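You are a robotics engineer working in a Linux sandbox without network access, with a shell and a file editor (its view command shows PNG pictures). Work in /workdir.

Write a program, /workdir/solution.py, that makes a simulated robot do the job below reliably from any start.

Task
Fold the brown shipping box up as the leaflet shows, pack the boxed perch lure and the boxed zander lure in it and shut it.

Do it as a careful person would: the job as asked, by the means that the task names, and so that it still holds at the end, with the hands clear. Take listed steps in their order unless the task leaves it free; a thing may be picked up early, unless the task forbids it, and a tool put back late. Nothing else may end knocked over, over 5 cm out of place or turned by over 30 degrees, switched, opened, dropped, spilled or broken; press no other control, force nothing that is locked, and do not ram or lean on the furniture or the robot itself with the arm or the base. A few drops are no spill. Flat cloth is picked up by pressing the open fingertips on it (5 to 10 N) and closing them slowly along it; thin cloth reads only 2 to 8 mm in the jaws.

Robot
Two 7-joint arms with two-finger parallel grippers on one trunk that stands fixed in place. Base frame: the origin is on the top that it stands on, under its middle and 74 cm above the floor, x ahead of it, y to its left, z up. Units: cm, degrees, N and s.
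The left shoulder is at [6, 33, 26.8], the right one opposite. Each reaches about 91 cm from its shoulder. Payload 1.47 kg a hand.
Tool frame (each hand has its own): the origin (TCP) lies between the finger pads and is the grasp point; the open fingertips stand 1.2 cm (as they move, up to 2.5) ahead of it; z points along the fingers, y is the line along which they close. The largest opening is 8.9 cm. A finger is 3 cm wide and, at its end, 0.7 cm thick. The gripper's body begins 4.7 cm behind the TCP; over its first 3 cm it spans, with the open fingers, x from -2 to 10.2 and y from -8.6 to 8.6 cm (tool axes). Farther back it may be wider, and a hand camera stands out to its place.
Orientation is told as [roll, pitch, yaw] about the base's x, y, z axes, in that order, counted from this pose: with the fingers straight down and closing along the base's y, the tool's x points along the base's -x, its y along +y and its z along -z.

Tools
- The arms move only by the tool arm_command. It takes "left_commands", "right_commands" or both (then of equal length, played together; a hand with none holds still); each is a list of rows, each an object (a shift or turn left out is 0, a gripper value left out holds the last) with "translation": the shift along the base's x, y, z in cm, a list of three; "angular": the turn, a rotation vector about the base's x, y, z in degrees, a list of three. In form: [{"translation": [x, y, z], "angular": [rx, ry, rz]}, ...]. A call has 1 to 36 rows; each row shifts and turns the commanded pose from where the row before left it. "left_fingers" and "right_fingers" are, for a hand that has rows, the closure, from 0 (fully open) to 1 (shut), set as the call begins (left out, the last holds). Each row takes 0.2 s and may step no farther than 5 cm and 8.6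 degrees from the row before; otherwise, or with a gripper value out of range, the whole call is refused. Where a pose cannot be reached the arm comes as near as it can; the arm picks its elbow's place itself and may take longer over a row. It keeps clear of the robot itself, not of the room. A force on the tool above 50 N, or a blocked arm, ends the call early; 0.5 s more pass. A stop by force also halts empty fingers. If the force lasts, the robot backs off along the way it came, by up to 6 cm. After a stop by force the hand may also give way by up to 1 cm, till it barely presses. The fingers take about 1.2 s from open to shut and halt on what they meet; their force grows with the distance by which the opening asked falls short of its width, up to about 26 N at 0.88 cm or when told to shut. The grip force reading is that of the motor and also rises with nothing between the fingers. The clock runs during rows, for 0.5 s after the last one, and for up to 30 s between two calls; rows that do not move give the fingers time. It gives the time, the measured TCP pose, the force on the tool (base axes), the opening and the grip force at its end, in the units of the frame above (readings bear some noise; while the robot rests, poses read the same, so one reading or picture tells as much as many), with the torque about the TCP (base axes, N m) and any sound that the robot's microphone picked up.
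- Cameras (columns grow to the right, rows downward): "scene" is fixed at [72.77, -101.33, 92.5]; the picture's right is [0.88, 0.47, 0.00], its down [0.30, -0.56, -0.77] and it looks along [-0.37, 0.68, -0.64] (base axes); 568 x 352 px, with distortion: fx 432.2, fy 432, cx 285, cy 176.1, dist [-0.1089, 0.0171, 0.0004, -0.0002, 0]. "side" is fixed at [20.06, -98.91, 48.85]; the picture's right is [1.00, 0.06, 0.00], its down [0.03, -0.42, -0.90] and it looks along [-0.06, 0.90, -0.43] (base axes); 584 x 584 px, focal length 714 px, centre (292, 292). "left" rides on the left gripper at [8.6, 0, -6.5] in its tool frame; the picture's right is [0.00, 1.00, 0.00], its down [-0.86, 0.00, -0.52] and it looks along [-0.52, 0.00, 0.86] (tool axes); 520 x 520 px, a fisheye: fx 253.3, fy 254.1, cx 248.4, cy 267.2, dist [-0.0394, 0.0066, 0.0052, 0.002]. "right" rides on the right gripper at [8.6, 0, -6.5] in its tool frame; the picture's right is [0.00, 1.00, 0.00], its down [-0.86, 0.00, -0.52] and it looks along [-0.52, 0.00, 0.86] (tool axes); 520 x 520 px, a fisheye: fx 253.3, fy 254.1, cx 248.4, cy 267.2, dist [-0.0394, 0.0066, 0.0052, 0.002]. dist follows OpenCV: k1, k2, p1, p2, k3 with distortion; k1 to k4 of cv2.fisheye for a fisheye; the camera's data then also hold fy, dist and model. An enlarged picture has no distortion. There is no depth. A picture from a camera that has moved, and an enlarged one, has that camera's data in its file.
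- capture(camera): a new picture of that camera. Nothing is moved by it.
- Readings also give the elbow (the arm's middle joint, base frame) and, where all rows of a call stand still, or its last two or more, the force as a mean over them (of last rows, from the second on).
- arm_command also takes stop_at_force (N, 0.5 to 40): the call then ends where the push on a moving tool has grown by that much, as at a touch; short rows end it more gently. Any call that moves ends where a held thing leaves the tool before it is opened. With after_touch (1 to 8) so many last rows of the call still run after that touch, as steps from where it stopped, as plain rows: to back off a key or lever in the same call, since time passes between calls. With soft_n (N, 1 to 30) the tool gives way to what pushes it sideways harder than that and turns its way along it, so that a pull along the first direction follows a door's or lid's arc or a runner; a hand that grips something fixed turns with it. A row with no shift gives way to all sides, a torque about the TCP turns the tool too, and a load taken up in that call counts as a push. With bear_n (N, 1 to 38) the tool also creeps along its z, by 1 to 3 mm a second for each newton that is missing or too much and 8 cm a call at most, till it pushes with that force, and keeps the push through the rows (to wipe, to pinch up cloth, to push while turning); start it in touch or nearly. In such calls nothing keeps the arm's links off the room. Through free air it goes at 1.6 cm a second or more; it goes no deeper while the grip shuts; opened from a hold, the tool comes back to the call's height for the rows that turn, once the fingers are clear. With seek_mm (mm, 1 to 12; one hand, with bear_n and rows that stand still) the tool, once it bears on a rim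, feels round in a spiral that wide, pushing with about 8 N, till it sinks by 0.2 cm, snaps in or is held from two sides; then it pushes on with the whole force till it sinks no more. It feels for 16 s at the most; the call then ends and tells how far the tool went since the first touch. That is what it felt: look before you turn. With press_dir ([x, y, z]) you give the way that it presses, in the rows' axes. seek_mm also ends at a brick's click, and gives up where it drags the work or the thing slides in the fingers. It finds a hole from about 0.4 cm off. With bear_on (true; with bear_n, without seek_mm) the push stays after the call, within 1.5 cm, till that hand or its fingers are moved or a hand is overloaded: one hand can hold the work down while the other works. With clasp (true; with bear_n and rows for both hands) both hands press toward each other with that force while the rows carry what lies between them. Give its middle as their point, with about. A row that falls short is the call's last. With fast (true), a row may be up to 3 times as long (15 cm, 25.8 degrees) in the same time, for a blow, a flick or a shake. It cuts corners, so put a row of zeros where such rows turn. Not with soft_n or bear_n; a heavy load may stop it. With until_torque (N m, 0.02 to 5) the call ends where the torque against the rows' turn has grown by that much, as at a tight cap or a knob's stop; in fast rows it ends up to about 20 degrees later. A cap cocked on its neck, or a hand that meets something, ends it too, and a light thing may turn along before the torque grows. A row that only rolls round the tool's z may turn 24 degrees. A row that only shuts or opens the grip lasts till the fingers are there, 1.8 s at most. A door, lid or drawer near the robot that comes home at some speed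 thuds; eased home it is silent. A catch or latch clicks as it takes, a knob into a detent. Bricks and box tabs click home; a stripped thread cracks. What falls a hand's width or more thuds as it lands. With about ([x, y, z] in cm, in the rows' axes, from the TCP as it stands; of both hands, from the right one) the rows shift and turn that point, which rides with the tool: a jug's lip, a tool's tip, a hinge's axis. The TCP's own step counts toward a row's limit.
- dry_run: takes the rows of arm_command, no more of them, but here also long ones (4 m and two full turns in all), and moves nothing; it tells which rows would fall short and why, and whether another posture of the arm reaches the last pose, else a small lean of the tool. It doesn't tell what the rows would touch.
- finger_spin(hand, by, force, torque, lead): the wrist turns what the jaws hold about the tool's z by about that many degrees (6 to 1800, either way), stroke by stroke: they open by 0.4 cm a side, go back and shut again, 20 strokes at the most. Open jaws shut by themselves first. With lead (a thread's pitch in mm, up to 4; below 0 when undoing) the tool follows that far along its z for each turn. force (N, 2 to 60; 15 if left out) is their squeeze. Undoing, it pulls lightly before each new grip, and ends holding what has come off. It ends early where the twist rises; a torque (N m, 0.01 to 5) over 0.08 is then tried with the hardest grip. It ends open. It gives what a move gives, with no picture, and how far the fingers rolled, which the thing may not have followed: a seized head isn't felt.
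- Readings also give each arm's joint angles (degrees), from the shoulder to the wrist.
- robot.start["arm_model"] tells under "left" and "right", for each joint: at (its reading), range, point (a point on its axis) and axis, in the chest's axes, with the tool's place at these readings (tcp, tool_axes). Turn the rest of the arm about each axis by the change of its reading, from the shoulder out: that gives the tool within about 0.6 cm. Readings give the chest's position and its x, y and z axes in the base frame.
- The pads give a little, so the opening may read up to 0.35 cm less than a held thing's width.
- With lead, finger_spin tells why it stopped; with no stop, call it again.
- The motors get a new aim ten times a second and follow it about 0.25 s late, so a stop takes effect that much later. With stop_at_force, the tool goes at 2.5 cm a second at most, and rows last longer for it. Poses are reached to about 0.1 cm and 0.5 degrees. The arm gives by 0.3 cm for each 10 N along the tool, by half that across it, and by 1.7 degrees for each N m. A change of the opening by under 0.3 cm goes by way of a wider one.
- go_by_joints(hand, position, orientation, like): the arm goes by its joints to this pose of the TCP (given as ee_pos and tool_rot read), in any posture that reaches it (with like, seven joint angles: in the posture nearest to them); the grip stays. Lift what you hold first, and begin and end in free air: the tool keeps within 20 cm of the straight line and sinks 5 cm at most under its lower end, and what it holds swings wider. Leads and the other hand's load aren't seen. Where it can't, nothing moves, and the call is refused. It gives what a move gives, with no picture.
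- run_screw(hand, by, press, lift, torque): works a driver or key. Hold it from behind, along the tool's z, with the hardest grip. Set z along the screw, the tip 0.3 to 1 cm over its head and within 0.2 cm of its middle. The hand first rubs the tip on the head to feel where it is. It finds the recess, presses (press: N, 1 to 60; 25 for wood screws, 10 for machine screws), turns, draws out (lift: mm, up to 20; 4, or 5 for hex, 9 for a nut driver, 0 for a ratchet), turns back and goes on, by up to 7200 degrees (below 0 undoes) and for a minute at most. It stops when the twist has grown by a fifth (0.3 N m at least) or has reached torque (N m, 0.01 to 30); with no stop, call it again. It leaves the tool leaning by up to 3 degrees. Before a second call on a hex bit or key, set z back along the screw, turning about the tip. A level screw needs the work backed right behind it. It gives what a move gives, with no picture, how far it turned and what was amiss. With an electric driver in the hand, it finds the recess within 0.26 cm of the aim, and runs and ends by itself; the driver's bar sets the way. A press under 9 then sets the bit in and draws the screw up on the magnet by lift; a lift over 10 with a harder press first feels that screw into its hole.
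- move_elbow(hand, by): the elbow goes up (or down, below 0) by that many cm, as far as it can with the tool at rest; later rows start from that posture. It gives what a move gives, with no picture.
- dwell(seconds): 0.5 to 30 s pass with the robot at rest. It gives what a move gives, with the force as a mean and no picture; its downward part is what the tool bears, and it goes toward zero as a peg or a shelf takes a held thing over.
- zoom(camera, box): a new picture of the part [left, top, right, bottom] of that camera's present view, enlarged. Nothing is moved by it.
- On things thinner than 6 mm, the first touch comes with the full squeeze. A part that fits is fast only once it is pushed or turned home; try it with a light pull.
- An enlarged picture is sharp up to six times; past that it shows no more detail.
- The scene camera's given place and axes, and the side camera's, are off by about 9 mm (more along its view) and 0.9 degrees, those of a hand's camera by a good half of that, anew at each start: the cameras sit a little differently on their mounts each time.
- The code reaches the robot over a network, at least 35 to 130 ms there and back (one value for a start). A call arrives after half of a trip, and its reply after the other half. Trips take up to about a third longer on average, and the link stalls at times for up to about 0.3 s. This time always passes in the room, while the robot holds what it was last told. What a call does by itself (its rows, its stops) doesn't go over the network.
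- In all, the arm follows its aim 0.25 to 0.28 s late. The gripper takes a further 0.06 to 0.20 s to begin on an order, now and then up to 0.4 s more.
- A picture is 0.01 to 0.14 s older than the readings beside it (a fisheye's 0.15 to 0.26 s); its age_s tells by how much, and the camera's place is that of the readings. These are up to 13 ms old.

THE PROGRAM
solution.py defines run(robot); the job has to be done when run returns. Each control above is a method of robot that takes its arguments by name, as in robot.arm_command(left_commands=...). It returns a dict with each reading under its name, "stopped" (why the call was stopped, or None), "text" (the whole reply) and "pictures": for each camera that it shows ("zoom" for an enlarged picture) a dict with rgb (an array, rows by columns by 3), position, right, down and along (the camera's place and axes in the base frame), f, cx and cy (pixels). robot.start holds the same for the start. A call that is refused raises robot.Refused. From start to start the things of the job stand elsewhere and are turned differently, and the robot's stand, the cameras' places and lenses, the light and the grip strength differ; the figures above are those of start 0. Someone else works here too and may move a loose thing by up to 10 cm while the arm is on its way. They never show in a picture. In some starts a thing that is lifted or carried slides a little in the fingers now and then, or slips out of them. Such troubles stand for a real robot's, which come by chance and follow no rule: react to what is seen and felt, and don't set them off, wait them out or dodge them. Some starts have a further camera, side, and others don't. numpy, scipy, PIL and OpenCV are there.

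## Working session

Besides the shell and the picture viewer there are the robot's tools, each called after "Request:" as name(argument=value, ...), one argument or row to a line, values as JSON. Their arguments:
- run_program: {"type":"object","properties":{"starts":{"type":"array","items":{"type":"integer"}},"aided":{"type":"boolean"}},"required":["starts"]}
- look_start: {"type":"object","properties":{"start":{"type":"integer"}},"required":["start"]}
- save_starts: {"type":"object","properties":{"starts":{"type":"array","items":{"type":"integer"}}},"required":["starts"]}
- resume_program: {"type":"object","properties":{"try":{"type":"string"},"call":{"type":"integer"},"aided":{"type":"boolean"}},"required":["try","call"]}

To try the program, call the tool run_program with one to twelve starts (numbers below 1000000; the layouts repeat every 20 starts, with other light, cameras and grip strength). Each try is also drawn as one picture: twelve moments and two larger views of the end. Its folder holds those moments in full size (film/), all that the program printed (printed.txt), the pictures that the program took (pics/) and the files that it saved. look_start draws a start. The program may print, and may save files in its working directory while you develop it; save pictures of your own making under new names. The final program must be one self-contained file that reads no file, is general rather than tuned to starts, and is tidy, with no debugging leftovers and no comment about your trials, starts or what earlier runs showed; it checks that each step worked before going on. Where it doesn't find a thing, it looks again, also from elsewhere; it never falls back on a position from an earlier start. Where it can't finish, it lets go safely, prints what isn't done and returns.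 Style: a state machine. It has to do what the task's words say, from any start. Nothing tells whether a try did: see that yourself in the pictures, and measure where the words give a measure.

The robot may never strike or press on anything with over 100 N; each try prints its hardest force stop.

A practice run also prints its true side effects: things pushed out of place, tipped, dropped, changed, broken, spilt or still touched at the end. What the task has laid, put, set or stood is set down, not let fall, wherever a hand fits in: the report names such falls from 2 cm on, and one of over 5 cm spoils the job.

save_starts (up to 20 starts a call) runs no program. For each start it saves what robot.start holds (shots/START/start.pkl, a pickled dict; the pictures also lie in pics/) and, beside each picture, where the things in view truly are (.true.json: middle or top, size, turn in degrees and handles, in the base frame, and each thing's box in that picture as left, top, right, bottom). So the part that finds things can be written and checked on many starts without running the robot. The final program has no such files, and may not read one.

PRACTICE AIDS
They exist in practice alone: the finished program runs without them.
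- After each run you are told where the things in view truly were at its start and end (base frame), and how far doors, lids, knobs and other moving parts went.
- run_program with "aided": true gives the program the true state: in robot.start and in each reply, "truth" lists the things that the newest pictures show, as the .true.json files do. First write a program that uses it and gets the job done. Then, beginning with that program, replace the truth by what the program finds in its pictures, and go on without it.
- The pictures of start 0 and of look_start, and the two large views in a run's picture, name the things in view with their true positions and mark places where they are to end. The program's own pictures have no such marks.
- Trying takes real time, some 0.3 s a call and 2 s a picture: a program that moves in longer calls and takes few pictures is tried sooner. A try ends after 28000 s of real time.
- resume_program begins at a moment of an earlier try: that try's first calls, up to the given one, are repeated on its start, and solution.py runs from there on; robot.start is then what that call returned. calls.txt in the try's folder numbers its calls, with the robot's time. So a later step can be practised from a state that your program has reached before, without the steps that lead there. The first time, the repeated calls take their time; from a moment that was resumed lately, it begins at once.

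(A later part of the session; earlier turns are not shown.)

```bash
cd /workdir; cat dev/f2.py dev/f3.py dev/f4.py dev/f5.py
```

```text
def lift(w,h,hinge,out,L,top,dwell=4,push=12,snap=lambda t:None):
    """edge lift of a flat panel; hinge point (u,v), out direction (u,v), panel length L"""
    b=w.b; O=w.D(*out,0); H=w.P(*hinge,0)
    R=frame_zx(-Z,O); tip=A(0,0,2.42)-1.55*R.T@O
    at=lambda r,z:(H+O*r+Z*z-R@tip,R)
    cur=lambda:((b.cmd[h][0]+R@tip-H)@O,(b.cmd[h][0]+R@tip)[2])
    def st(t): w.log(t,h,tip); b.look(); b.state(); snap(t)
    b.goto(h,*at(L+1.5,10)); b.move({h:[at(L+0.8,0.6)]},fingers={h:1},hold=2)
    b.move({h:[at(L+0.8,-0.3)]},step=0.1,stop_at_force=2); w.log('down',h,tip)
    b.move({h:[at(L-0.2,cur()[1]-0.03)]},step=0.2,hold=2); w.log('edge',h,tip)
    for i in range(4):
        f=b.force(h)@O
        if f>push: break
        b.by(h,-O*np.clip((push+2-f)/25,0.1,0.4),step=0.2,hold=2); w.log('edge',h,tip)
    r=cur()[0]; arc=lambda a,r:at(r*cs(a)[0],0.05+r*cs(a)[1])
    b.move({h:[arc(a,r) for a in np.arange(2,21,2)]+[arc(a,r+0.2*(a-20)/25) for a in np.arange(22.5,46,2.5)]},hold=6); st('a45')
    e=r+0.3
    b.move({h:[at(e-0.7,4.6),at(e+0.6,3.5),at(e+0.6,0.5),at(e*cs(15)[0]-0.2,0.5)]},step=0.8,hold=1); st('rel')
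    b.move({h:[at((e-0.2)*cs(a)[0],0.5+(e-0.2)*(cs(a)[1]-cs(15)[1])) for a in np.arange(18,52,3)]}); st('a51')
    arc=lambda a,r=4.3:at(r*cs(a)[0]+0.15*cs(a)[1],0.15+r*cs(a)[1]-0.15*cs(a)[0])
    b.move({h:[at(2.8,3.9),at(1.5,4.2)]+[arc(a) for a in np.linspace(90,top,8)]},step=0.7)
    b.note(b.r.dwell(seconds=dwell)); st('top')
    b.move({h:[arc(a) for a in np.linspace(top,80,6)]+[at(2.5,5),at(2.5,10)]},step=1.5)
    return at
def front(b,w,snap=lambda t:None,top=160):
    h='left'; g='right'
    hold2(w,g,-0.5,3.5,rot(w.U,-12)@frame_zx(-Z,w.V))
    at=lift(w,h,(0,-13.1),(0,-1),6.3,top,push=8,snap=snap)
    def st(t): w.log(t,h); b.look(); b.state(); snap(t)
    ap=lambda d,z:at(d-6.45,z)
    b.move({h:[ap(8.5,8),ap(7.4,1),ap(7.4,0.15),ap(6.3,0.15)]},step=0.8,hold=1); st('apex')
    b.move({h:[ap(6.3*cs(a)[0],0.15+6.0*cs(a)[1]) for a in np.arange(3,40,3)]}); st('a39')
    b.move({h:[ap(3.5,4.3),ap(1.5,4.3),ap(0.1,4.3)]},step=0.6); b.note(b.r.dwell(seconds=3)); st('a90')
    b.move({h:[ap(5.5,4),ap(5.5,12)]},step=2); st('back')
def roll(b,w,snap=lambda t:None,lean=35,o=5):
    h='left'
    def st(t): w.log(t,h); b.look(); b.state(); snap(t)
    def at(v,z,a,o=o):
        R=rot(w.U,a)@frame_zx(-Z,w.U); tip=A(0,0,tip_ahead(o))+R.T@rot(w.U,a)@(-w.V)*o/2
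        return w.P(5,v-6.65,z)-R@tip,R
    b.goto(h,*at(-7,10,lean)); b.move({h:[at(-5,5.5,lean)]},fingers={h:1-o/8.9},hold=3); 
    b.move({h:[at(-4.2,4.4,lean)]},step=1); st('on')
    b.move({h:[at(-2,4.8,lean-4),at(-0.15,4.8,lean-10)]},step=0.6); st('up')
    b.move({h:[at(-0.15,4.5,10)]},step=0.6,turn=3); st('rot')
    b.move({h:[at(-0.15,3.0,0)]},step=0.6,turn=3); st('down')
    for oo in(3.5,2.0,0.6):
        b.move({h:[at(-0.15,2.6,0,max(oo,1.0))]},fingers={h:1-oo/8.9},step=0.4,hold=3); st('pinch')
    b.move({h:[at(-0.15,2.6,0,1)]},fingers={h:1-3/8.9},hold=3); b.by(h,8*Z); st('free')
def ear(w,h,su,sv,top=154,dwell=4,snap=lambda t:None,lean=22,z=0.7):
    b=w.b; R=rot(w.U,-sv*lean)@frame_zx(-Z,su*w.U); tip=A(0,0,2.42)+R.T@rot(w.U,-sv*lean)@(-sv*w.V)*0.68
    at=lambda u,v,z=z:(w.P(su*u,sv*v,z+1.36*cs(lean)[1])-R@tip,R)
    def st(t): w.log(t,h); b.look(); b.state(); snap(t)
    end=lambda a,r=4.3:at(9.4-r*cs(a)[1]+0.15*cs(a)[0]-1.55,6.3+r*cs(a)[0]+0.15*cs(a)[1])
    b.move({h:[at(16.5,9.5,8.5)]},step=3); b.move({h:[at(16.5,9.5)]},step=2.5)
    b.move({h:[at(12,10.2),at(10,10.4),at(8.2,9.9),at(6.8,8.6),end(90)]},step=1.0); st('e1')
    b.move({h:[end(a) for a in np.linspace(100,top,6)]},step=1.0)
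    b.note(b.r.dwell(seconds=dwell)); st('ear')
    b.move({h:[end(a) for a in np.linspace(top,80,6)]+[at(4.5,8.5,8.5)]},step=1.4); st('rel')
def stage1(b,w,snap=lambda t:None):
    hand={1:'left',-1:'right'}
    def holder(sg):
        out=sg*w.U; hold2(w,hand[-sg],-sg*5,0,rot(np.cross(Z,out),-10)@frame_zx(-Z,-out))
    holder(1); lift(w,'left',(9.4,0),(1,0),6.1,158); w.rise('right',12); w.upd('side')
    holder(-1); lift(w,'right',(-9.4,0),(-1,0),6.1,158); w.upd('side')
    
    ear(w,'right',-1,1,snap=snap); ear(w,'right',-1,-1,snap=snap); b.to('right',w.P(-14,0,14)); w.rise('left',12); b.to('left',w.P(14,0,14)); w.upd('ears')
    holder(1); b.grip('left',1); ear(w,'left',1,1); ear(w,'left',1,-1); b.to('left',w.P(12,-16,14)); w.rise('right',14); w.upd('ears')
def hold3(w,h,u,v,R,n=22,top=12):
    b=w.b; tip=A(0,0,2.42); p=w.P(u,v,0.3)-R@tip; up=-R[:,2]/-R[2,2]
    b.goto(h,p+top*up,R); b.move({h:[(p+0.8*up,R)]},fingers={h:1},hold=2)
    b.move({h:[b.cmd[h]]},hold=8,bear_n=n,bear_on=True,press_dir=[0,0,-1]); w.log('hold',h,tip)
def front3(b,w,snap=lambda t:None,u=4.5,push=6):
    h='left'; g='right'
    hold3(w,g,-1.5,3.2,rot(w.V,-8)@rot(w.U,-12)@frame_zx(-Z,w.V))
    O=-w.V; H=w.P(u,-6.65,0); L=12.75+(0.28 if 2<abs(u)<8.4 else 0)
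    R=frame_zx(-Z,O); tip=A(0,0,2.42)-1.55*R.T@O
    at=lambda r,z:(H+O*r+Z*z-R@tip,R)
    cur=lambda:((b.cmd[h][0]+R@tip-H)@O,(b.cmd[h][0]+R@tip)[2])
    def st(t): w.log(t,h,tip); b.look(); b.state(); snap(t)
    b.goto(h,*at(L+1.5,10)); b.move({h:[at(L+0.8,0.6)]},fingers={h:1},hold=2)
    b.move({h:[at(L+0.8,-0.3)]},step=0.1,stop_at_force=2); w.log('down',h,tip)
    b.move({h:[at(L-0.1,cur()[1]-0.03)]},step=0.2,hold=2); w.log('edge',h,tip)
    for i in range(4):
        f=b.force(h)@O
        if f>push: break
        b.by(h,-O*np.clip((push+2-f)/25,0.1,0.4),step=0.2,hold=2); w.log('edge',h,tip)
    r=cur()[0]; arc=lambda a,r:at(r*cs(a)[0],0.05+r*cs(a)[1])
    b.move({h:[arc(a,r) for a in np.r_[1:11:1.,11.5:23:1.5]]},hold=2); st('a22')
    b.move({h:[arc(a,r) for a in np.r_[24:57:2.]]},hold=2); st('a56')
    return at,st
def roll3(b,w,at,st,h='left'):
    b.move({h:[at(6.3,9.8),at(4.5,9.5),at(3,10),at(0.1,10)]},step=0.6,hold=2); st('up')
    arc=lambda a,r=4:at(-0.7-r*cs(a)[1]+0.15*cs(a)[0],6.25+r*cs(a)[0]+0.15*cs(a)[1])
    for a0,a1 in((0,45),(45,70),(70,90),(90,105),(105,120),(120,150),(150,170),(170,180),(180,185)):
        r=b.move({h:[arc(a) for a in np.linspace(a0,a1,5)[1:]]},step=0.5,hold=2,stop_at_force=20); st(f'r{a1}')
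        if r['stopped']: break
    b.move({h:[at(-2.5,2.5),at(-2.5,9)]},step=1); b.note(b.r.dwell(seconds=2)); st('free')

def nudge(w,h,sg):
    b=w.b; O=sg*w.U; R=frame_zx(-Z,O); tip=A(0,0,2.42)-1.55*R.T@O
    at=lambda r,z:(w.P(sg*(9.4+r),0,z)-R@tip,R)
    b.goto(h,*at(2.5,10)); b.move({h:[at(2.5,4),at(-0.3,4)]},step=1,fingers={h:1},hold=6); w.log('nudge',h,tip); b.look(); b.state()
    b.move({h:[at(2,4),at(2,12)]},step=1.5)
def lift4(w,h,hinge,out,L,top,dwell=4,push=9,r=None):
    b=w.b; O=w.D(*out,0); H=w.P(*hinge,0); r2=r or 0.7*L
    R=frame_zx(-Z,O); tip=A(0,0,2.42)-1.55*R.T@O
    def at(r,z,lean=0):
        Q=rot(np.cross(Z,O),lean)@R
        return H+O*r+Z*z-Q@tip,Q
    cur=lambda:((b.cmd[h][0]+R@tip-H)@O,(b.cmd[h][0]+R@tip)[2])
    def st(t): w.log(t,h,tip); b.look(); b.state()
    b.goto(h,*at(L+1.5,10)); b.move({h:[at(L+0.8,0.6)]},fingers={h:1},hold=2)
    b.move({h:[at(L+0.8,-0.3)]},step=0.1,stop_at_force=2); w.log('down',h,tip)
    b.move({h:[at(L-0.2,cur()[1]-0.03)]},step=0.2,hold=2); w.log('edge',h,tip)
    for i in range(4):
        f=b.force(h)@O
        if f>push: break
        b.by(h,-O*np.clip((push+2-f)/25,0.1,0.4),step=0.2,hold=2); w.log('edge',h,tip)
    r=cur()[0]; arc=lambda a,r:at(r*cs(a)[0],0.05+r*cs(a)[1])
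    b.move({h:[arc(a,r) for a in np.r_[2:21:2.,23:57:3.]]},hold=2); st('a56')
    arc=lambda a,l=0:at(r2*cs(a)[0]+0.15*cs(a)[1],0.15+r2*cs(a)[1]-0.15*cs(a)[0],l)
    b.move({h:[at(0.45*L,0.72*L),at(0.25*L,r2),arc(90)]+[arc(a,8*(a-90)/(top-90)) for a in np.linspace(100,top,7)]},step=0.6)
    b.note(b.r.dwell(seconds=dwell)); st('top')
    b.move({h:[arc(a) for a in np.linspace(top-10,80,6)]+[at(2.5,5),at(2.5,10)]},step=1.5); st('rel')
def slide(w,h,u,v,xdir,c,yaw,n=12):
    b=w.b; R=frame_zx(-Z,xdir); p=w.P(u,v,5.0)
    b.goto(h,p+9*Z,R); b.move({h:[(p+4*Z,R)]},fingers={h:1-3.6/8.9},hold=3); b.move({h:[(p,R)]},step=1.5)
    b.move({h:[(p,R)]},fingers={h:1},hold=4); w.log('grip',h)
    path=[]
    for t in np.linspace(0,1,n+1)[1:]:
        Q=rot(Z,yaw*t); path.append((w.c+(A(*c,0)-w.c)*t+Q@(p-w.c),Q@R))
    b.move({h:path},step=2,turn=6,hold=2); w.log('slid',h)
    b.move({h:[path[-1]]},fingers={h:1-3.6/8.9},hold=3); b.by(h,10*Z); w.upd('slid')
def catch(w,h,hinge,out,L,push):
    b=w.b; O=w.D(*out,0); H=w.P(*hinge,0)
    R=frame_zx(-Z,O); tip=A(0,0,2.42)-1.55*R.T@O
    def at(r,z,lean=0):
        Q=rot(np.cross(Z,O),lean)@R
        return H+O*r+Z*z-Q@tip,Q
    cur=lambda:((b.cmd[h][0]+R@tip-H)@O,(b.cmd[h][0]+R@tip)[2])
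    def st(t): w.log(t,h,tip); b.look(); b.state()
    b.goto(h,*at(L+1.5,10)); b.move({h:[at(L+0.8,0.6)]},fingers={h:1},hold=2)
    b.move({h:[at(L+0.8,-0.9)]},step=0.1,stop_at_force=2); w.log('down',h,tip); z0=cur()[1]
    b.move({h:[at(L-0.2,z0-0.03)]},step=0.2,hold=2); w.log('edge',h,tip)
    for i in range(4):
        f=b.force(h)@O
        if f>push-1.5: break
        b.by(h,-O*np.clip((push-f)/25,0.1,0.5),step=0.2,hold=2); w.log('edge',h,tip)
    r=cur()[0]
    return at,st,lambda a,d=0:at((r+d)*cs(a)[0]+0.15*cs(a)[1],z0+0.15+(r+d)*cs(a)[1]-0.15*cs(a)[0])
def lift5(w,h,hinge,out,L,top,dwell=4,push=12):
    b=w.b; at,st,arc=catch(w,h,hinge,out,L,push); r2=0.7*L
    b.move({h:[arc(a) for a in np.r_[2:25:2.]]},hold=2); st('a24')
    b.move({h:[arc(a,0.25*(a-24)/32) for a in np.r_[27:57:3.]]},hold=2); st('a56')
    arc=lambda a,l=0:at(r2*cs(a)[0]+0.15*cs(a)[1],0.15+r2*cs(a)[1]-0.15*cs(a)[0],l)
    b.move({h:[at(0.45*L,0.72*L),at(0.25*L,r2),arc(90)]+[arc(a,8*(a-90)/(top-90)) for a in np.linspace(100,top,7)]},step=0.6)
    b.note(b.r.dwell(seconds=dwell)); st('top')
    b.move({h:[arc(a) for a in np.linspace(top-10,80,6)]+[at(2.5,5),at(2.5,10)]},step=1.5); st('rel')
def back5(w,h,lid=45):
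    b=w.b; at,st,arc=catch(w,h,(0,6.65),(0,1),18.55,7)
    d=lambda a:-0.5*min(a,45)/45
    b.move({h:[arc(a,d(a)) for a in np.r_[1:11:1.,11.5:26:1.5]]},hold=2); st('a25')
    b.move({h:[arc(a,d(a)) for a in np.r_[27:42:2.]]},hold=2); st('a41')
    b.move({h:[arc(a,d(a)) for a in np.r_[43:60:2.]]},hold=2); st('a59')
    b.move({h:[at(8,14.3),at(5,14.3),at(2,14.5)]},step=0.8,hold=2); st('a80')
    b.move({h:[at(-0.3,14.5)]},step=0.8,hold=2); st('a90')
    b.note(b.r.dwell(seconds=4)); st('dw')
    b.move({h:[at(6,14),at(14,12),at(14,24)]},step=2,hold=2); st('rel')
```

```bash
cd /workdir; cat dev/f1.py; for i in 13 14 15 16 17; do echo "--- e$i"; cat dev/e$i.py; done; cat dev/mk.sh; cat dev/vis0.py
```

```text
def hold2(w,h,u,v,R,o=4.2,n=22,top=12):
    b=w.b; tip=A(0,0,tip_ahead(o)); p=w.P(u,v,0.3)-R@tip
    b.goto(h,p+top*Z,R); b.move({h:[(p+0.7*Z,R)]},fingers={h:1-o/8.9})
    b.move({h:[b.cmd[h]]},hold=8,bear_n=n,bear_on=True,press_dir=[0,0,-1]); w.log('hold',h,tip)
def lift(w,h,hinge,out,L,top,dwell=4,push=12):
    """edge lift of a flat panel; hinge point (u,v), out direction (u,v), panel length L"""
    b=w.b; O=w.D(*out,0); H=w.P(*hinge,0)
    R=frame_zx(-Z,O); tip=A(0,0,2.42)-1.55*R.T@O
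    at=lambda r,z:(H+O*r+Z*z-R@tip,R)
    cur=lambda:((b.cmd[h][0]+R@tip-H)@O,(b.cmd[h][0]+R@tip)[2])
    b.goto(h,*at(L+1.5,10)); b.move({h:[at(L+0.8,0.6)]},fingers={h:1},hold=2)
    b.move({h:[at(L+0.8,-0.3)]},step=0.1,stop_at_force=2); w.log('down',h,tip)
    b.move({h:[at(L-0.2,cur()[1]-0.03)]},step=0.2,hold=2); w.log('edge',h,tip)
    for i in range(4):
        f=b.force(h)@O
        if f>push: break
        b.by(h,-O*np.clip((push+2-f)/25,0.1,0.4),step=0.2,hold=2); w.log('edge',h,tip)
    r=cur()[0]; arc=lambda a,r:at(r*cs(a)[0],0.05+r*cs(a)[1])
    b.move({h:[arc(a,r) for a in np.arange(2,21,2)]+[arc(a,r+0.2*(a-20)/25) for a in np.arange(22.5,46,2.5)]},hold=6); w.log('a45',h,tip); b.look(); b.state()
    b.move({h:[at(L-0.7,4.6),at(L+0.5,3.5),at(L+0.5,0.8)]},step=0.8)
    arc=lambda a,r=4.3:at(r*cs(a)[0]+0.15*cs(a)[1],0.15+r*cs(a)[1]-0.15*cs(a)[0])
    b.move({h:[at(L-0.6,0.8),at(L-1.15,1.7),at(L-1.8,2.5),at(L-3.1,3.5)]+[arc(a) for a in np.linspace(70,top,9)]},step=0.7)
    b.note(b.r.dwell(seconds=dwell)); w.log('top',h,tip); b.look(); b.state()
    b.move({h:[arc(a) for a in np.linspace(top,80,6)]+[at(2.5,5),at(2.5,10)]},step=1.5)
def ear(w,h,su,sv,top=140,dwell=4):
    b=w.b; R=b.cmd[h][1]; tip=A(0,0,2.42)
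    at=lambda a,z=2.2,r=4.5:(w.P(su*(9.4-r*cs(a)[1]),sv*(6.3+r*cs(a)[0]),z)-R@tip,R)
    b.move({h:[at(-45,9),at(-45)]+[at(a) for a in np.linspace(-30,top-22,12)]},step=1.6)
    b.note(b.r.dwell(seconds=dwell)); w.log('ear',h,tip); b.look(); b.state()
    b.move({h:[at(a) for a in np.linspace(top-22,50,5)]+[at(45,9)]},step=1.6)
def stage1(b,w):
    hand={1:'left',-1:'right'}
    def holder(sg):
        out=sg*w.U; hold2(w,hand[-sg],-sg*5,0,rot(np.cross(Z,out),-10)@frame_zx(-Z,-out))
    holder(1); lift(w,'left',(9.4,0),(1,0),6.1,143); w.rise('right',12); w.upd('side')
    holder(-1); lift(w,'right',(-9.4,0),(-1,0),6.1,143); w.upd('side')
    ear(w,'right',-1,1); ear(w,'right',-1,-1); b.to('right',w.P(-14,0,14)); w.rise('left',12); w.upd('ears')
    holder(1); b.to('left',w.P(12,0,12)); ear(w,'left',1,1); ear(w,'left',1,-1); w.rise('right',14); w.upd('ears')
--- e13
def run(robot):
    b=Bot(robot); w=Work(b); h='left'; g='right'
    O=-w.V; H=w.P(1,-6.65,0); R=frame_zx(-Z,O); tip=A(0,0,2.42)+1.55*R.T@O
    at=lambda r,z:(H+O*r+Z*z-R@tip,R)
    def st(t): w.log(t,h,tip); b.look(); b.state()
    arc=lambda a,r=4:at(-0.7-r*cs(a)[1]+0.15*cs(a)[0],6.25+r*cs(a)[0]+0.15*cs(a)[1])
    b.move({h:[arc(90,3),arc(105,3.5),arc(120,4.2)]},step=0.4,hold=2,stop_at_force=20); st('r120')
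    b.move({h:[arc(135,4.8),arc(150,5.3)]},step=0.4,hold=2,stop_at_force=20); st('r150')
    b.note(b.r.dwell(seconds=2)); st('dw')
    for r,z in((-2.8,1.3),(-2.4,1.4),(-2.0,1.6),(-1.6,1.9),(-1.2,2.2),(-0.8,2.4),(-0.5,2.4)):
        q=b.move({h:[at(r,z)]},step=0.15,hold=2,stop_at_force=25); st(f'p{r}')
        if q['stopped']: break
    b.move({h:[at(-4,2.5),at(-4,9)]},step=1); b.note(b.r.dwell(seconds=2)); st('free')
--- e14
def run(robot):
    b=Bot(robot); w=Work(b); h='left'; g='right'
    O=-w.V; H=w.P(1,-6.65,0); R=frame_zx(-Z,O); tip=A(0,0,2.42)+1.55*R.T@O
    at=lambda r,z:(H+O*r+Z*z-R@tip,R)
    def st(t): w.log(t,h,tip); b.look(); b.state()
    for r,z in((-1.4,.8),(-1.1,.8),(-0.8,.9),(-0.5,1),(-0.2,1.1),(0.1,1.2)):
        q=b.move({h:[at(r,z)]},step=0.2,hold=2); st(f'p{r}')
        if q['stopped']: break
    b.move({h:[at(-3,2.5),at(-3,12)]},step=1); b.note(b.r.dwell(seconds=2)); st('free')
    w.rise(g,18); b.to(h,w.P(10,-14,22)); b.note(b.r.dwell(seconds=5)); st('end')
--- e15
def run(robot):
    b=Bot(robot); w=Work(b); h='left'; g='right'
    R=frame_zx(-Z,-w.V); tip=A(0,0,2.42)
    at=lambda v,z:(w.P(0,v,z)-R@tip,R)
    def st(t): w.log(t,h,tip); b.look(); b.state()
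    b.move({h:[at(-5.5,12),at(-5.5,7)]},hold=2); st('over')
    for z in(6.6,6.3,6.0,5.7):
        q=b.move({h:[at(-5.5,z)]},step=0.2,hold=2); print({k:v for k,v in q.items() if not k.startswith(('left','right','pic','chest','truth','text'))}); st(f'z{z}')
    print(q['text'])
    b.move({h:[at(-5.5,12)]},hold=8); st('up')
    b.move({h:[at(-3,14)]},hold=2); p=b.look('left')
    b.note(b.r.zoom(camera='left',box=[150,200,370,420]))
--- e16
def run(robot):
    b=Bot(robot); w=Work(b)
    b.goto('left',A(35,35,25),R0); slide(w,'right',0,-6.3,-w.U,(19,0),179)
    b.goto('right',A(30,-22,20),frame_zx(-Z,w.U))
    hold3(w,'left',-2,-1,rot(w.V,-10)@frame_zx(-Z,-w.U)); b.grip('right',1); ear(w,'right',1,1); b.to('right',w.P(14,14,14)); w.rise('left',14); w.upd('ear')
    for sg,h,g in((1,'right','left'),(-1,'left','right')):
        out=sg*w.U; hold3(w,g,-sg*3.5,19.5,rot(np.cross(Z,out),-12)@frame_zx(-Z,-out),n=26)
        lift4(w,h,(sg*8.97,20.85),(sg,0),5.28,162); w.rise(g,14); b.to(g,b.cmd[g][0]-out*10); w.upd('wing')
    b.to('left',w.P(-20,20,18))
    hold3(w,'right',0.5,16.5,rot(w.U,18)@frame_zx(-Z,w.U),n=26)
    lift4(w,'left',(-2,25),(0,1),5.2,150); b.to('left',w.P(-10,30,18)); w.rise('right',14); w.upd('flap')
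--- e17
def run(robot):
    b=Bot(robot); w=Work(b)
    hold3(w,'right',0,-2.5,rot(w.U,10)@frame_zx(-Z,-w.V),n=22)
    back5(w,'left'); w.rise('right',22); w.upd('back')
#!/bin/bash
cat /workdir/dev/lib.py "$@" > /workdir/solution.py
import numpy as np, cv2, json, glob, math
def load(f):
    p=json.load(open(f[:-4]+'.json')); p={k:(np.array(v) if isinstance(v,list) else v) for k,v in p.items()}
    p['rgb']=cv2.imread(f)[:,:,::-1].copy(); return p
def project(p,W):
    d=W-p['position']; x,y,z=d@p['right'],d@p['down'],d@p['along']
    fx=p['f']; fy=p.get('fy',fx); m=p.get('model')
    if m=='fisheye':
        r=np.hypot(x,y)+1e-9; t=np.arctan2(r,z); k=p['dist']; s=t*(1+k[0]*t**2+k[1]*t**4+k[2]*t**6+k[3]*t**8)/r
        x,y=x*s,y*s
    else:
        z=np.where(z>1e-3,z,1e-3); x,y=x/z,y/z
        if m=='radial':
            k=p['dist']; r2=np.minimum(x*x+y*y,2); s=1+k[0]*r2+k[1]*r2**2+k[4]*r2**3
            x,y=x*s+2*k[2]*x*y+k[3]*(r2+2*x*x), y*s+k[2]*(r2+2*y*y)+2*k[3]*x*y
    return np.stack([p['cx']+fx*x,p['cy']+fy*y],-1)
def ortho(p,o,U,V,ur,vr,s):
    u=np.arange(ur[0],ur[1],1/s); v=np.arange(vr[1],vr[0],-1/s)
    W=o+u[None,:,None]*U+v[:,None,None]*V
    q=project(p,W).astype(np.float32)
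    return cv2.remap(p['rgb'],q[...,0],q[...,1],cv2.INTER_CUBIC)
```

```bash
cd /workdir; cat dev/sim.py; ls runs/030_start15 runs/030_start15/film; cat runs/030_start15/printed.txt
```

```text
import numpy as np, mujoco, math, cv2
from scipy.spatial.transform import Rotation as Rot
from scipy.spatial import ConvexHull
R0=np.diag([-1.,1.,-1.])
def rect(a,b,c,d): return [(a,c),(b,c),(b,d),(a,d)]
def mir(P,su=1,sv=1): return [(su*u,sv*v) for u,v in P]
EAR=[(9.7,6.3),(15.4,6.3),(15.4,10.8),(14.55,12.3),(9.7,12.3)]
WING=[(8.97,13.35),(10.2,13.6),(11.5,14.6),(12.8,16.2),(13.7,17.8),(14.25,19.5),(14.25,22.2),(8.97,24.3)]
PAN={'base':(None,None,None,0,rect(-9.4,9.4,-6.65,6.65))}
for n,s in(('right',1),('left',-1)):
    PAN[n+' side']=('base',(s*9.4,0),(0,-s),12.6,mir(rect(9.4,15.5,-6.3,6.3),s))
    for m,t in(('back',1),('front',-1)): PAN[f'{n} {m} ear']=(n+' side',(s*12,t*6.3),(t,0),5.7,mir(EAR,s,t))
PAN['front wall']=('base',(0,-6.65),(-1,0),19,rect(-9.5,9.5,-12.75,-6.65))
PAN['wall top']=('front wall',(0,-12.75),(-1,0),18.2,rect(-9.1,9.1,-13.45,-12.75))
PAN['inner wall']=('wall top',(0,-13.45),(-1,0),18.2,rect(-9,9,-19.35,-13.45))
PAN['back wall']=('base',(0,6.65),(1,0),19,rect(-9.5,9.5,6.65,12.75))
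PAN['lid']=('back wall',(0,12.75),(1,0),18,rect(-8.97,8.97,12.75,25))
PAN['lid flap']=('lid',(0,25),(1,0),16.6,[(-8.3,25),(8.3,25),(7.3,30.2),(-7.3,30.2)])
for n,s in(('right',1),('left',-1)): PAN[n+' lid wing']=('lid',(s*8.97,19),(0,-s),11,mir(WING,s))
def tip_ahead(o):
    a=math.acos((o/2-0.9)/5.5)-math.atan2(4.2039,3.5465)
    return 3.5465*math.sin(a)+4.2039*math.cos(a)-2.99
def f(v): return ' '.join('%.6f'%x for x in np.ravel(v))
def build(box,mu_f,mu_c,kk,lures):
    meshes=[]
    def mesh(V,extra=''):
        V=np.array(V,float)
        if len(V)==8 and all(len(set(V[:,i]))==2 for i in range(3)): return f'<geom type="box" pos="{f(V.mean(0)/100)}" size="{f(np.ptp(V,axis=0)/200)}" {extra}/>'
        meshes.append(f'<mesh name="m{len(meshes)}" vertex="{f(np.array(V)/100)}"/>'); return f'<geom type="mesh" mesh="m{len(meshes)-1}" {extra}/>'
    def body(n):
        par,pv,ax,L,P=PAN[n]; s=f'<body name="{n}"'
        if par is None:
            a=math.radians(box[2])/2; s+=f' pos="{box[0]/100} {box[1]/100} 0.0015" quat="{math.cos(a)} 0 0 {math.sin(a)}"><joint type="free" name="box" armature="0.002"/>'
        else:
            k=kk*L/12.6*57.3
            s+=f'><joint name="{n}" pos="{pv[0]/100} {pv[1]/100} 0" axis="{ax[0]} {ax[1]} 0" stiffness="{k}" damping="{k*0.03}" frictionloss="{k*math.radians(8)}" armature="2e-4" solreffriction="0.004 1" solimpfriction="0.999 0.9999 0.001" range="-178 178"/>'
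        s+=mesh([(u,v,z) for u,v in P for z in(-.15,.15)],f'density="170" friction="{mu_c}"')
        return s+''.join(body(c) for c in PAN if PAN[c][0]==n)+'</body>'
    def cub(x0,x1,y0,y1,z0,z1): return [(x,y,z) for x in(x0,x1) for y in(y0,y1) for z in(z0,z1)]
    def hand(h):
        G=f'priority="1" friction="{mu_f}" contype="2" conaffinity="1" density="1"'
        s=f'<body name="{h}" gravcomp="1"><inertial pos="0 0 0" mass="1" diaginertia=".004 .004 .004"/>'
        for i,k in enumerate((6000,6000,3500)): s+=f'<joint name="{h}{i}" type="slide" axis="{f(np.eye(3)[i])}" stiffness="{k}" damping="200"/>'
        s+=f'<joint name="{h}r" type="ball" stiffness="34" damping="1"/>'
        s+=mesh([(x*a,y*b,z) for a,b,z in((2.3,5.1,-4.7),(3.7,4.7,-15.3)) for x in(1,-1) for y in(1,-1)],G)
        s+=mesh(cub(-3.7,3.7,-3.7,3.7,-25,-15.3),G)+mesh(cub(-5.6,-3.3,-1.3,1.3,-12,-8.3),G)+mesh(cub(7.5,10.9,-1.3,1.3,-10,-6.6),G)
        for t in(1,-1):
            s+=f'<body name="{h}f{t}" gravcomp="1"><inertial pos="0 0 0" mass=".1" diaginertia="1e-4 1e-4 1e-4"/><joint name="{h}y{t}" type="slide" axis="0 {t} 0" stiffness="6000" damping="120" range="0 .0445" solreflimit="0.004 1" solimplimit="0.99 0.999 0.001" armature="0.5"/><joint name="{h}z{t}" type="slide" axis="0 0 1" stiffness="100000" damping="400" armature="0.5"/>'
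            s+=mesh(cub(-1.55,1.55,0,t*.68,-1.5,2.42),G)+mesh(cub(-.8,.8,t*.6,t*1.35,-2.2,1.65),G)
            s+=mesh([(x,t*y,z) for x in(-.8,.8) for y,z in((.3,-2),(1.4,-1.7),(5.1,-3.6),(5.1,-4.5),(.6,-4.5))],G)+'</body>'
        return s+'</body>'
    eq=''.join(f'<joint joint1="{h}y1" joint2="{h}y-1" solref="0.004 1"/>' for h in('left','right'))
    L=''.join(f'<body name="lure{i}" pos="{x/100} {y/100} .011" euler="0 0 {a}"><freejoint/><geom type="box" size=".0725 .024 .01" mass=".04" friction="0.5"/></body>' for i,(x,y,a) in enumerate(lures))
    B=body('base')+hand('left')+hand('right')+L
    return f'''<mujoco><option timestep="0.002" integrator="implicitfast" cone="elliptic" impratio="10"><flag multiccd="enable"/></option>
<default><geom solref="0.005 1" solimp="0.98 0.995 0.001"/></default><asset>{''.join(meshes)}</asset>
<worldbody><geom type="plane" size="2 2 .1" friction="0.45"/>{B}</worldbody><equality>{eq}</equality></mujoco>'''
class Refused(Exception): pass
class Robot:
    Refused=Refused
    def __init__(s,box=(33,5,90),mu_f=0.6,mu_c=0.45,kk=0.0012,lures=(),angles=None,seed=0,noise=1):
        s.m=m=mujoco.MjModel.from_xml_string(build(box,mu_f,mu_c,kk,lures)); s.d=d=mujoco.MjData(m); m.dof_armature[:3]=0.5; mujoco.mj_setConst(m,d); s.dv={h:m.joint(h+'0').dofadr[0] for h in('left','right')}; s.qq=np.zeros(4)
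        s.rng=np.random.default_rng(seed); s.noise=noise; s.frames=[]; s.every=0; s.next=0; s.maxf=0; s.locked=False; s.sound=None
        s.hn=[n for n in PAN if n!='base']; s.qa=np.array([m.joint(n).qposadr[0] for n in s.hn])
        s.cmd={'left':[np.array([45,30,30.]),R0],'right':[np.array([45,-30,30.]),R0]}
        s.want={h:8.9 for h in s.cmd}; s.op=dict(s.want); s.bear={}
        s.ad={h:m.joint(h+'0').qposadr[0] for h in s.cmd}
        for h in s.cmd: s.aim(h,*s.cmd[h],init=True); a=s.ad[h]; d.qpos[a:a+11]=m.qpos_spring[a:a+11]
        for n,(q,st) in (angles or {}).items():
            a=m.joint(n).qposadr[0]; d.qpos[a]=math.radians(q); m.qpos_spring[a]=math.radians(st)
        mujoco.mj_forward(m,d); s.start=s.reply(); s.start['truth']=s.truth()
    def aim(s,h,p,R,init=False):
        a=s.ad[h]; q=s.m.qpos_spring; q[a:a+3]=p/100; mujoco.mju_mat2Quat(s.qq,np.ascontiguousarray(R).ravel()); q[a+3:a+7]=s.qq
        o=s.op[h] if init else s.opening(h)
        w=max(s.op[h] if s.want[h]>0 or s.op[h]>0 else -0.88,o-0.88)
        q[a+7]=q[a+9]=w/200; q[a+8]=q[a+10]=(tip_ahead(min(max(o,0),8.9))-2.42)/100
    def opening(s,h): a=s.ad[h]; return (s.d.qpos[a+7]+s.d.qpos[a+9])*100
    def force(s,h): a=s.ad[h]; v=s.dv[h]; return (s.d.qpos[a:a+3]-s.m.qpos_spring[a:a+3])*[6000,6000,3500]+200*s.d.qvel[v:v+3]
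    def tick(s,aims):
        dt=0.01
        for h in s.cmd:
            s.op[h]+=np.clip(s.want[h]-s.op[h],-7.4*dt,7.4*dt); p,R=aims.get(h,s.cmd[h])
            if h in s.bear:
                b=s.bear[h]; b[2]+=np.clip((b[0]+s.force(h)@b[1])*0.15,-2,2)*dt; p=p+b[1]*b[2]
            s.aim(h,p,R)
        q=np.degrees(s.d.qpos[s.qa]); st=np.degrees(s.m.qpos_spring[s.qa]); t=0.6*np.sign(q)*np.maximum(abs(q)-15,0)
        go=(t-st)*np.sign(q)>0; go&=abs(q-st)>15
        s.m.qpos_spring[s.qa]=np.radians(np.where(go,st+(t-st)*dt/1.5,st))
        A=dict(zip(s.hn,q))
        if not s.locked and A['front wall']>80 and A['front wall']+A['wall top']+A['inner wall']>264:
            s.locked=True; s.sound='click'
            for n in('front wall','wall top','inner wall'):
                j=s.m.joint(n); s.m.qpos_spring[j.qposadr[0]]=math.radians(90); j.stiffness[:]*=20; s.m.dof_damping[j.dofadr[0]]*=20
        mujoco.mj_step(s.m,s.d,5)
        if s.every and s.d.time>=s.next: s.snap(); s.next=s.d.time+s.every
        s.maxf=max(s.maxf,*[np.linalg.norm(s.force(h)) for h in s.cmd])
    def free(s,h):
        if h in s.bear: b=s.bear.pop(h); s.cmd[h][0]=s.cmd[h][0]+b[1]*b[2]
    def seg(s,tgt,T,stop=None,f0=None):
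        n=max(1,round(T*100)); D={h:(tgt[h][0]-s.cmd[h][0],Rot.from_matrix(tgt[h][1]@s.cmd[h][1].T).as_rotvec()) for h in tgt}
        for i in range(1,n+1):
            a={h:(s.cmd[h][0]+D[h][0]*i/n,cv2.Rodrigues(D[h][1]*i/n)[0]@s.cmd[h][1]) for h in tgt}
            s.tick(a)
            for h in tgt:
                F=s.force(h)
                if np.linalg.norm(F)>50 or (stop and np.linalg.norm(F-f0[h])>stop):
                    for g in tgt: s.cmd[g]=list(a[g])
                    return 'force'
        for h in tgt: s.cmd[h]=list(tgt[h])
    def rest(s,T):
        for i in range(round(T*100)): s.tick({})
    def reply(s,stopped=None):
        r={'clock':s.d.time,'stopped':stopped,'text':'','pictures':{}}
        if s.sound: r['text']='heard: '+s.sound; r['heard']=s.sound; s.sound=None
        for h in s.cmd:
            a=s.ad[h]; r[h+'_ee_pos']=list(s.d.qpos[a:a+3]*100)
            r[h+'_tool_rot']=list(Rot.from_matrix(Rot.from_quat(np.roll(s.d.qpos[a+3:a+7],-1)).as_matrix()@R0).as_euler('xyz',degrees=True))
            r[h+'_force']=list(s.force(h)+s.noise*s.rng.normal(0,.4,3)); r[h+'_opening']=round(s.opening(h),2)
        return r
    def arm_command(s,left_commands=None,right_commands=None,left_fingers=None,right_fingers=None,stop_at_force=None,bear_n=None,bear_on=False,press_dir=None):
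        rows={h:c for h,c in(('left',left_commands),('right',right_commands)) if c}; st=None
        for h,v in(('left',left_fingers),('right',right_fingers)):
            if v is not None: s.want[h]=8.9*(1-v)
        for h in rows:
            s.free(h)
            if bear_n: s.bear[h]=[bear_n,np.array(press_dir,float) if press_dir is not None else s.cmd[h][1][:,2],0.]
        f0={h:s.force(h) for h in rows}
        for i in range(len(next(iter(rows.values())))):
            tgt={h:(s.cmd[h][0]+rows[h][i].get('translation',0),Rot.from_rotvec(np.radians(rows[h][i].get('angular',[0,0,0]))).as_matrix()@s.cmd[h][1]) for h in rows}
            T=0.2
            if stop_at_force: T=max(T,*[np.linalg.norm(tgt[h][0]-s.cmd[h][0])/2.5 for h in rows])
            st=s.seg(tgt,T,stop_at_force,f0)
            if st: break
        s.rest(0.5)
        while any(abs(s.want[h]-s.op[h])>.01 for h in rows): s.rest(.1)
        if not bear_on:
            for h in rows: s.free(h)
        return s.reply(st)
    def go_by_joints(s,hand,position,orientation,like=None):
        s.free(hand); st=s.seg({hand:(np.array(position,float),Rot.from_euler('xyz',orientation,degrees=True).as_matrix()@R0)},1.5); s.rest(.3); return s.reply(st)
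    def dwell(s,seconds): s.rest(seconds); return s.reply()
    def angles(s): return dict(zip(s.hn,np.degrees(s.d.qpos[s.qa])))
    def truth(s):
        b=s.d.body('base'); R=b.xmat.reshape(3,3)
        return [{'name':'brown shipping box','centre':[round(float(x),2) for x in b.xpos*100],'yaw':round(math.degrees(math.atan2(R[1,0],R[0,0])),1),'tilt':round(math.degrees(math.acos(min(1,R[2,2]))))}]+[{'name':'brown shipping box '+n,'now':q} for n,q in s.angles().items()]
    def capture(s,camera): r=s.reply(); r['truth']=s.truth(); r['pictures']={camera:None}; return r
    def snap(s,tag=''):
        m,d=s.m,s.d; G=[]
        for g in range(1,m.ngeom):
            if m.geom_type[g]==7: i=m.geom_dataid[g]; V=m.mesh_vert[m.mesh_vertadr[i]:m.mesh_vertadr[i]+m.mesh_vertnum[i]]
            else: V=np.array([(x,y,z) for x in(1,-1) for y in(1,-1) for z in(1,-1)])*m.geom_size[g]
            G.append((m.body(m.geom_bodyid[g]).name,(V@d.geom_xmat[g].reshape(3,3).T+d.geom_xpos[g])*100))
        s.frames.append((f'{d.time:.1f} {tag}',G))
    def film(s,fn,c,yaw,view='vz',rng=((-22,12),(-1,19)),sc=9,cols=4,frames=None):
        a=math.radians(yaw); B=np.array([[math.cos(a),math.sin(a),0],[-math.sin(a),math.cos(a),0],[0,0,1]]); ims=[]
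        ix=['uvz'.index(k) for k in view]; W,H=[int((r[1]-r[0])*sc) for r in rng]
        for tag,G in frames or s.frames:
            im=np.full((H,W,3),255,'u1')
            for n,V in G:
                q=((V-[c[0],c[1],0])@B.T)[:,ix]; q=np.c_[(q[:,0]-rng[0][0])*sc,(rng[1][1]-q[:,1])*sc]
                col=(200,0,0) if n[:5] in('left','leftf') else (0,140,0) if n[:6] in('right','rightf') else (0,170,255) if 'ear' in n else (170,170,170) if 'side' in n else (200,0,200) if 'wing' in n or 'lure' in n else (0,0,160)
                cv2.polylines(im,[cv2.convexHull((q*16).astype('i4'))],True,col,1,cv2.LINE_AA,4)
            cv2.putText(im,tag,(3,12),0,.4,(0,0,0)); im[:,0]=im[0]=0; ims.append(im)
        while len(ims)%cols: ims.append(np.full((H,W,3),255,'u1'))
        cv2.imwrite(fn,np.vstack([np.hstack(ims[i:i+cols]) for i in range(0,len(ims),cols)]))
runs/030_start15:
calls.txt
film
film.png
pics
printed.txt
solution.py

runs/030_start15/film:
00_451s.png
01_476s.png
02_490s.png
03_514s.png
04_516s.png
05_519s.png
06_522s.png
07_524s.png
08_529s.png
09_533s.png
10_535s.png
11_535s.png
     box [19.7, 0.0, 0.2] -90.0 0 fw=90 iw=94 lbe=86 llw=93 ls=90 lf=87 rbe=88 rlw=93 rs=90 wt=85
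  [4] hold r [-0.2  -2.79  0.5 ] F [ 6.8 -1.4 20.7] o 0.01 | other F [0.6 0.3 0.3] 
  [7] down l [ 0.   25.98  0.  ] F [-0.3  0.1 -0.2] o 0.01 | other F [ 7.5 -0.5 23.9] STOP
  [8] edge l [-0.06 25.17  0.04] F [0.6 3.5 0.8] o 0.01 | other F [ 7.3 -1.4 22.2] 
  [9] edge l [-0.07 25.17  0.04] F [-0.3  6.   0.8] o 0.01 | other F [ 7.1 -1.4 22.2] 
  [10] a25 l [-0.1  23.26  7.62] F [-1.   4.2  0.8] o 0.01 | other F [ 7.5 -1.5 22.8] 
     box [19.7, 0.1, 0.2] -90.0 0 bw=14 fw=90 iw=94 lbe=86 llw=93 ls=90 lid=15 lf=91 rbe=88 rlw=93 rs=90 wt=85
  [12] a41 l [-0.04 20.23 11.63] F [-0.6  0.7  0.1] o 0.01 | other F [ 7.1 -1.  22.4] 
     box [19.7, 0.1, 0.2] -90.0 0 bw=20 fw=90 iw=94 lbe=86 llw=93 ls=90 lid=31 lf=88 rbe=88 rlw=93 rs=90 wt=85
  [14] a59 l [-0.06 15.94 15.18] F [0.  0.8 0.6] o 0.01 | other F [ 6.9 -1.1 22.7] 
     box [19.7, 0.1, 0.2] -90.0 0 bw=35 fw=90 iw=94 lbe=86 llw=93 ls=90 lid=34 lf=88 rbe=88 rlw=93 rs=90 wt=85
  [16] a80 l [-0.05  8.71 14.46] F [-0.9  0.6  0. ] o 0.01 | other F [ 6.2 -2.4 21.6] 
     box [19.7, 0.2, 0.2] -90.0 0 bw=24 fw=90 iw=94 lbe=86 llw=93 ls=90 lid=82 lf=88 rbe=88 rlw=93 rs=90 wt=85
  [18] a90 l [-0.04  6.49 14.55] F [-2.   2.4  3.7] o 0.01 | other F [ 6.8 -1.9 21.5] 
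     box [19.7, 0.2, 0.2] -90.0 0 bw=32 fw=90 iw=94 lbe=126 llw=101 ls=90 lid=83 lf=88 rbe=127 rlw=99 rs=90 wt=85
  [20] dw l [-0.04  6.45 14.5 ] F [-1.8  2.   3.4] o 0.01 | other F [ 5.7 -3.  21.9] 
     box [19.7, 0.2, 0.2] -90.0 0 bw=32 fw=90 iw=94 lbe=126 llw=102 ls=90 lid=84 lf=88 rbe=127 rlw=100 rs=90 wt=85
  [22] rel l [ 0.02 20.63 23.99] F [0.3 0.9 0.4] o 0.01 | other F [ 4.9 -1.  21.3] 
     box [19.7, 0.2, 0.2] -90.0 0 bw=11 fw=90 iw=94 lbe=86 llw=93 ls=90 lid=45 lf=87 rbe=88 rlw=93 rs=90 wt=85
    back box [19.7, 0.2, 0.2] -90.0 0 bw=11 fw=90 iw=94 lbe=86 llw=93 ls=90 lid=45 lf=87 rbe=88 rlw=93 rs=90 wt=85
```

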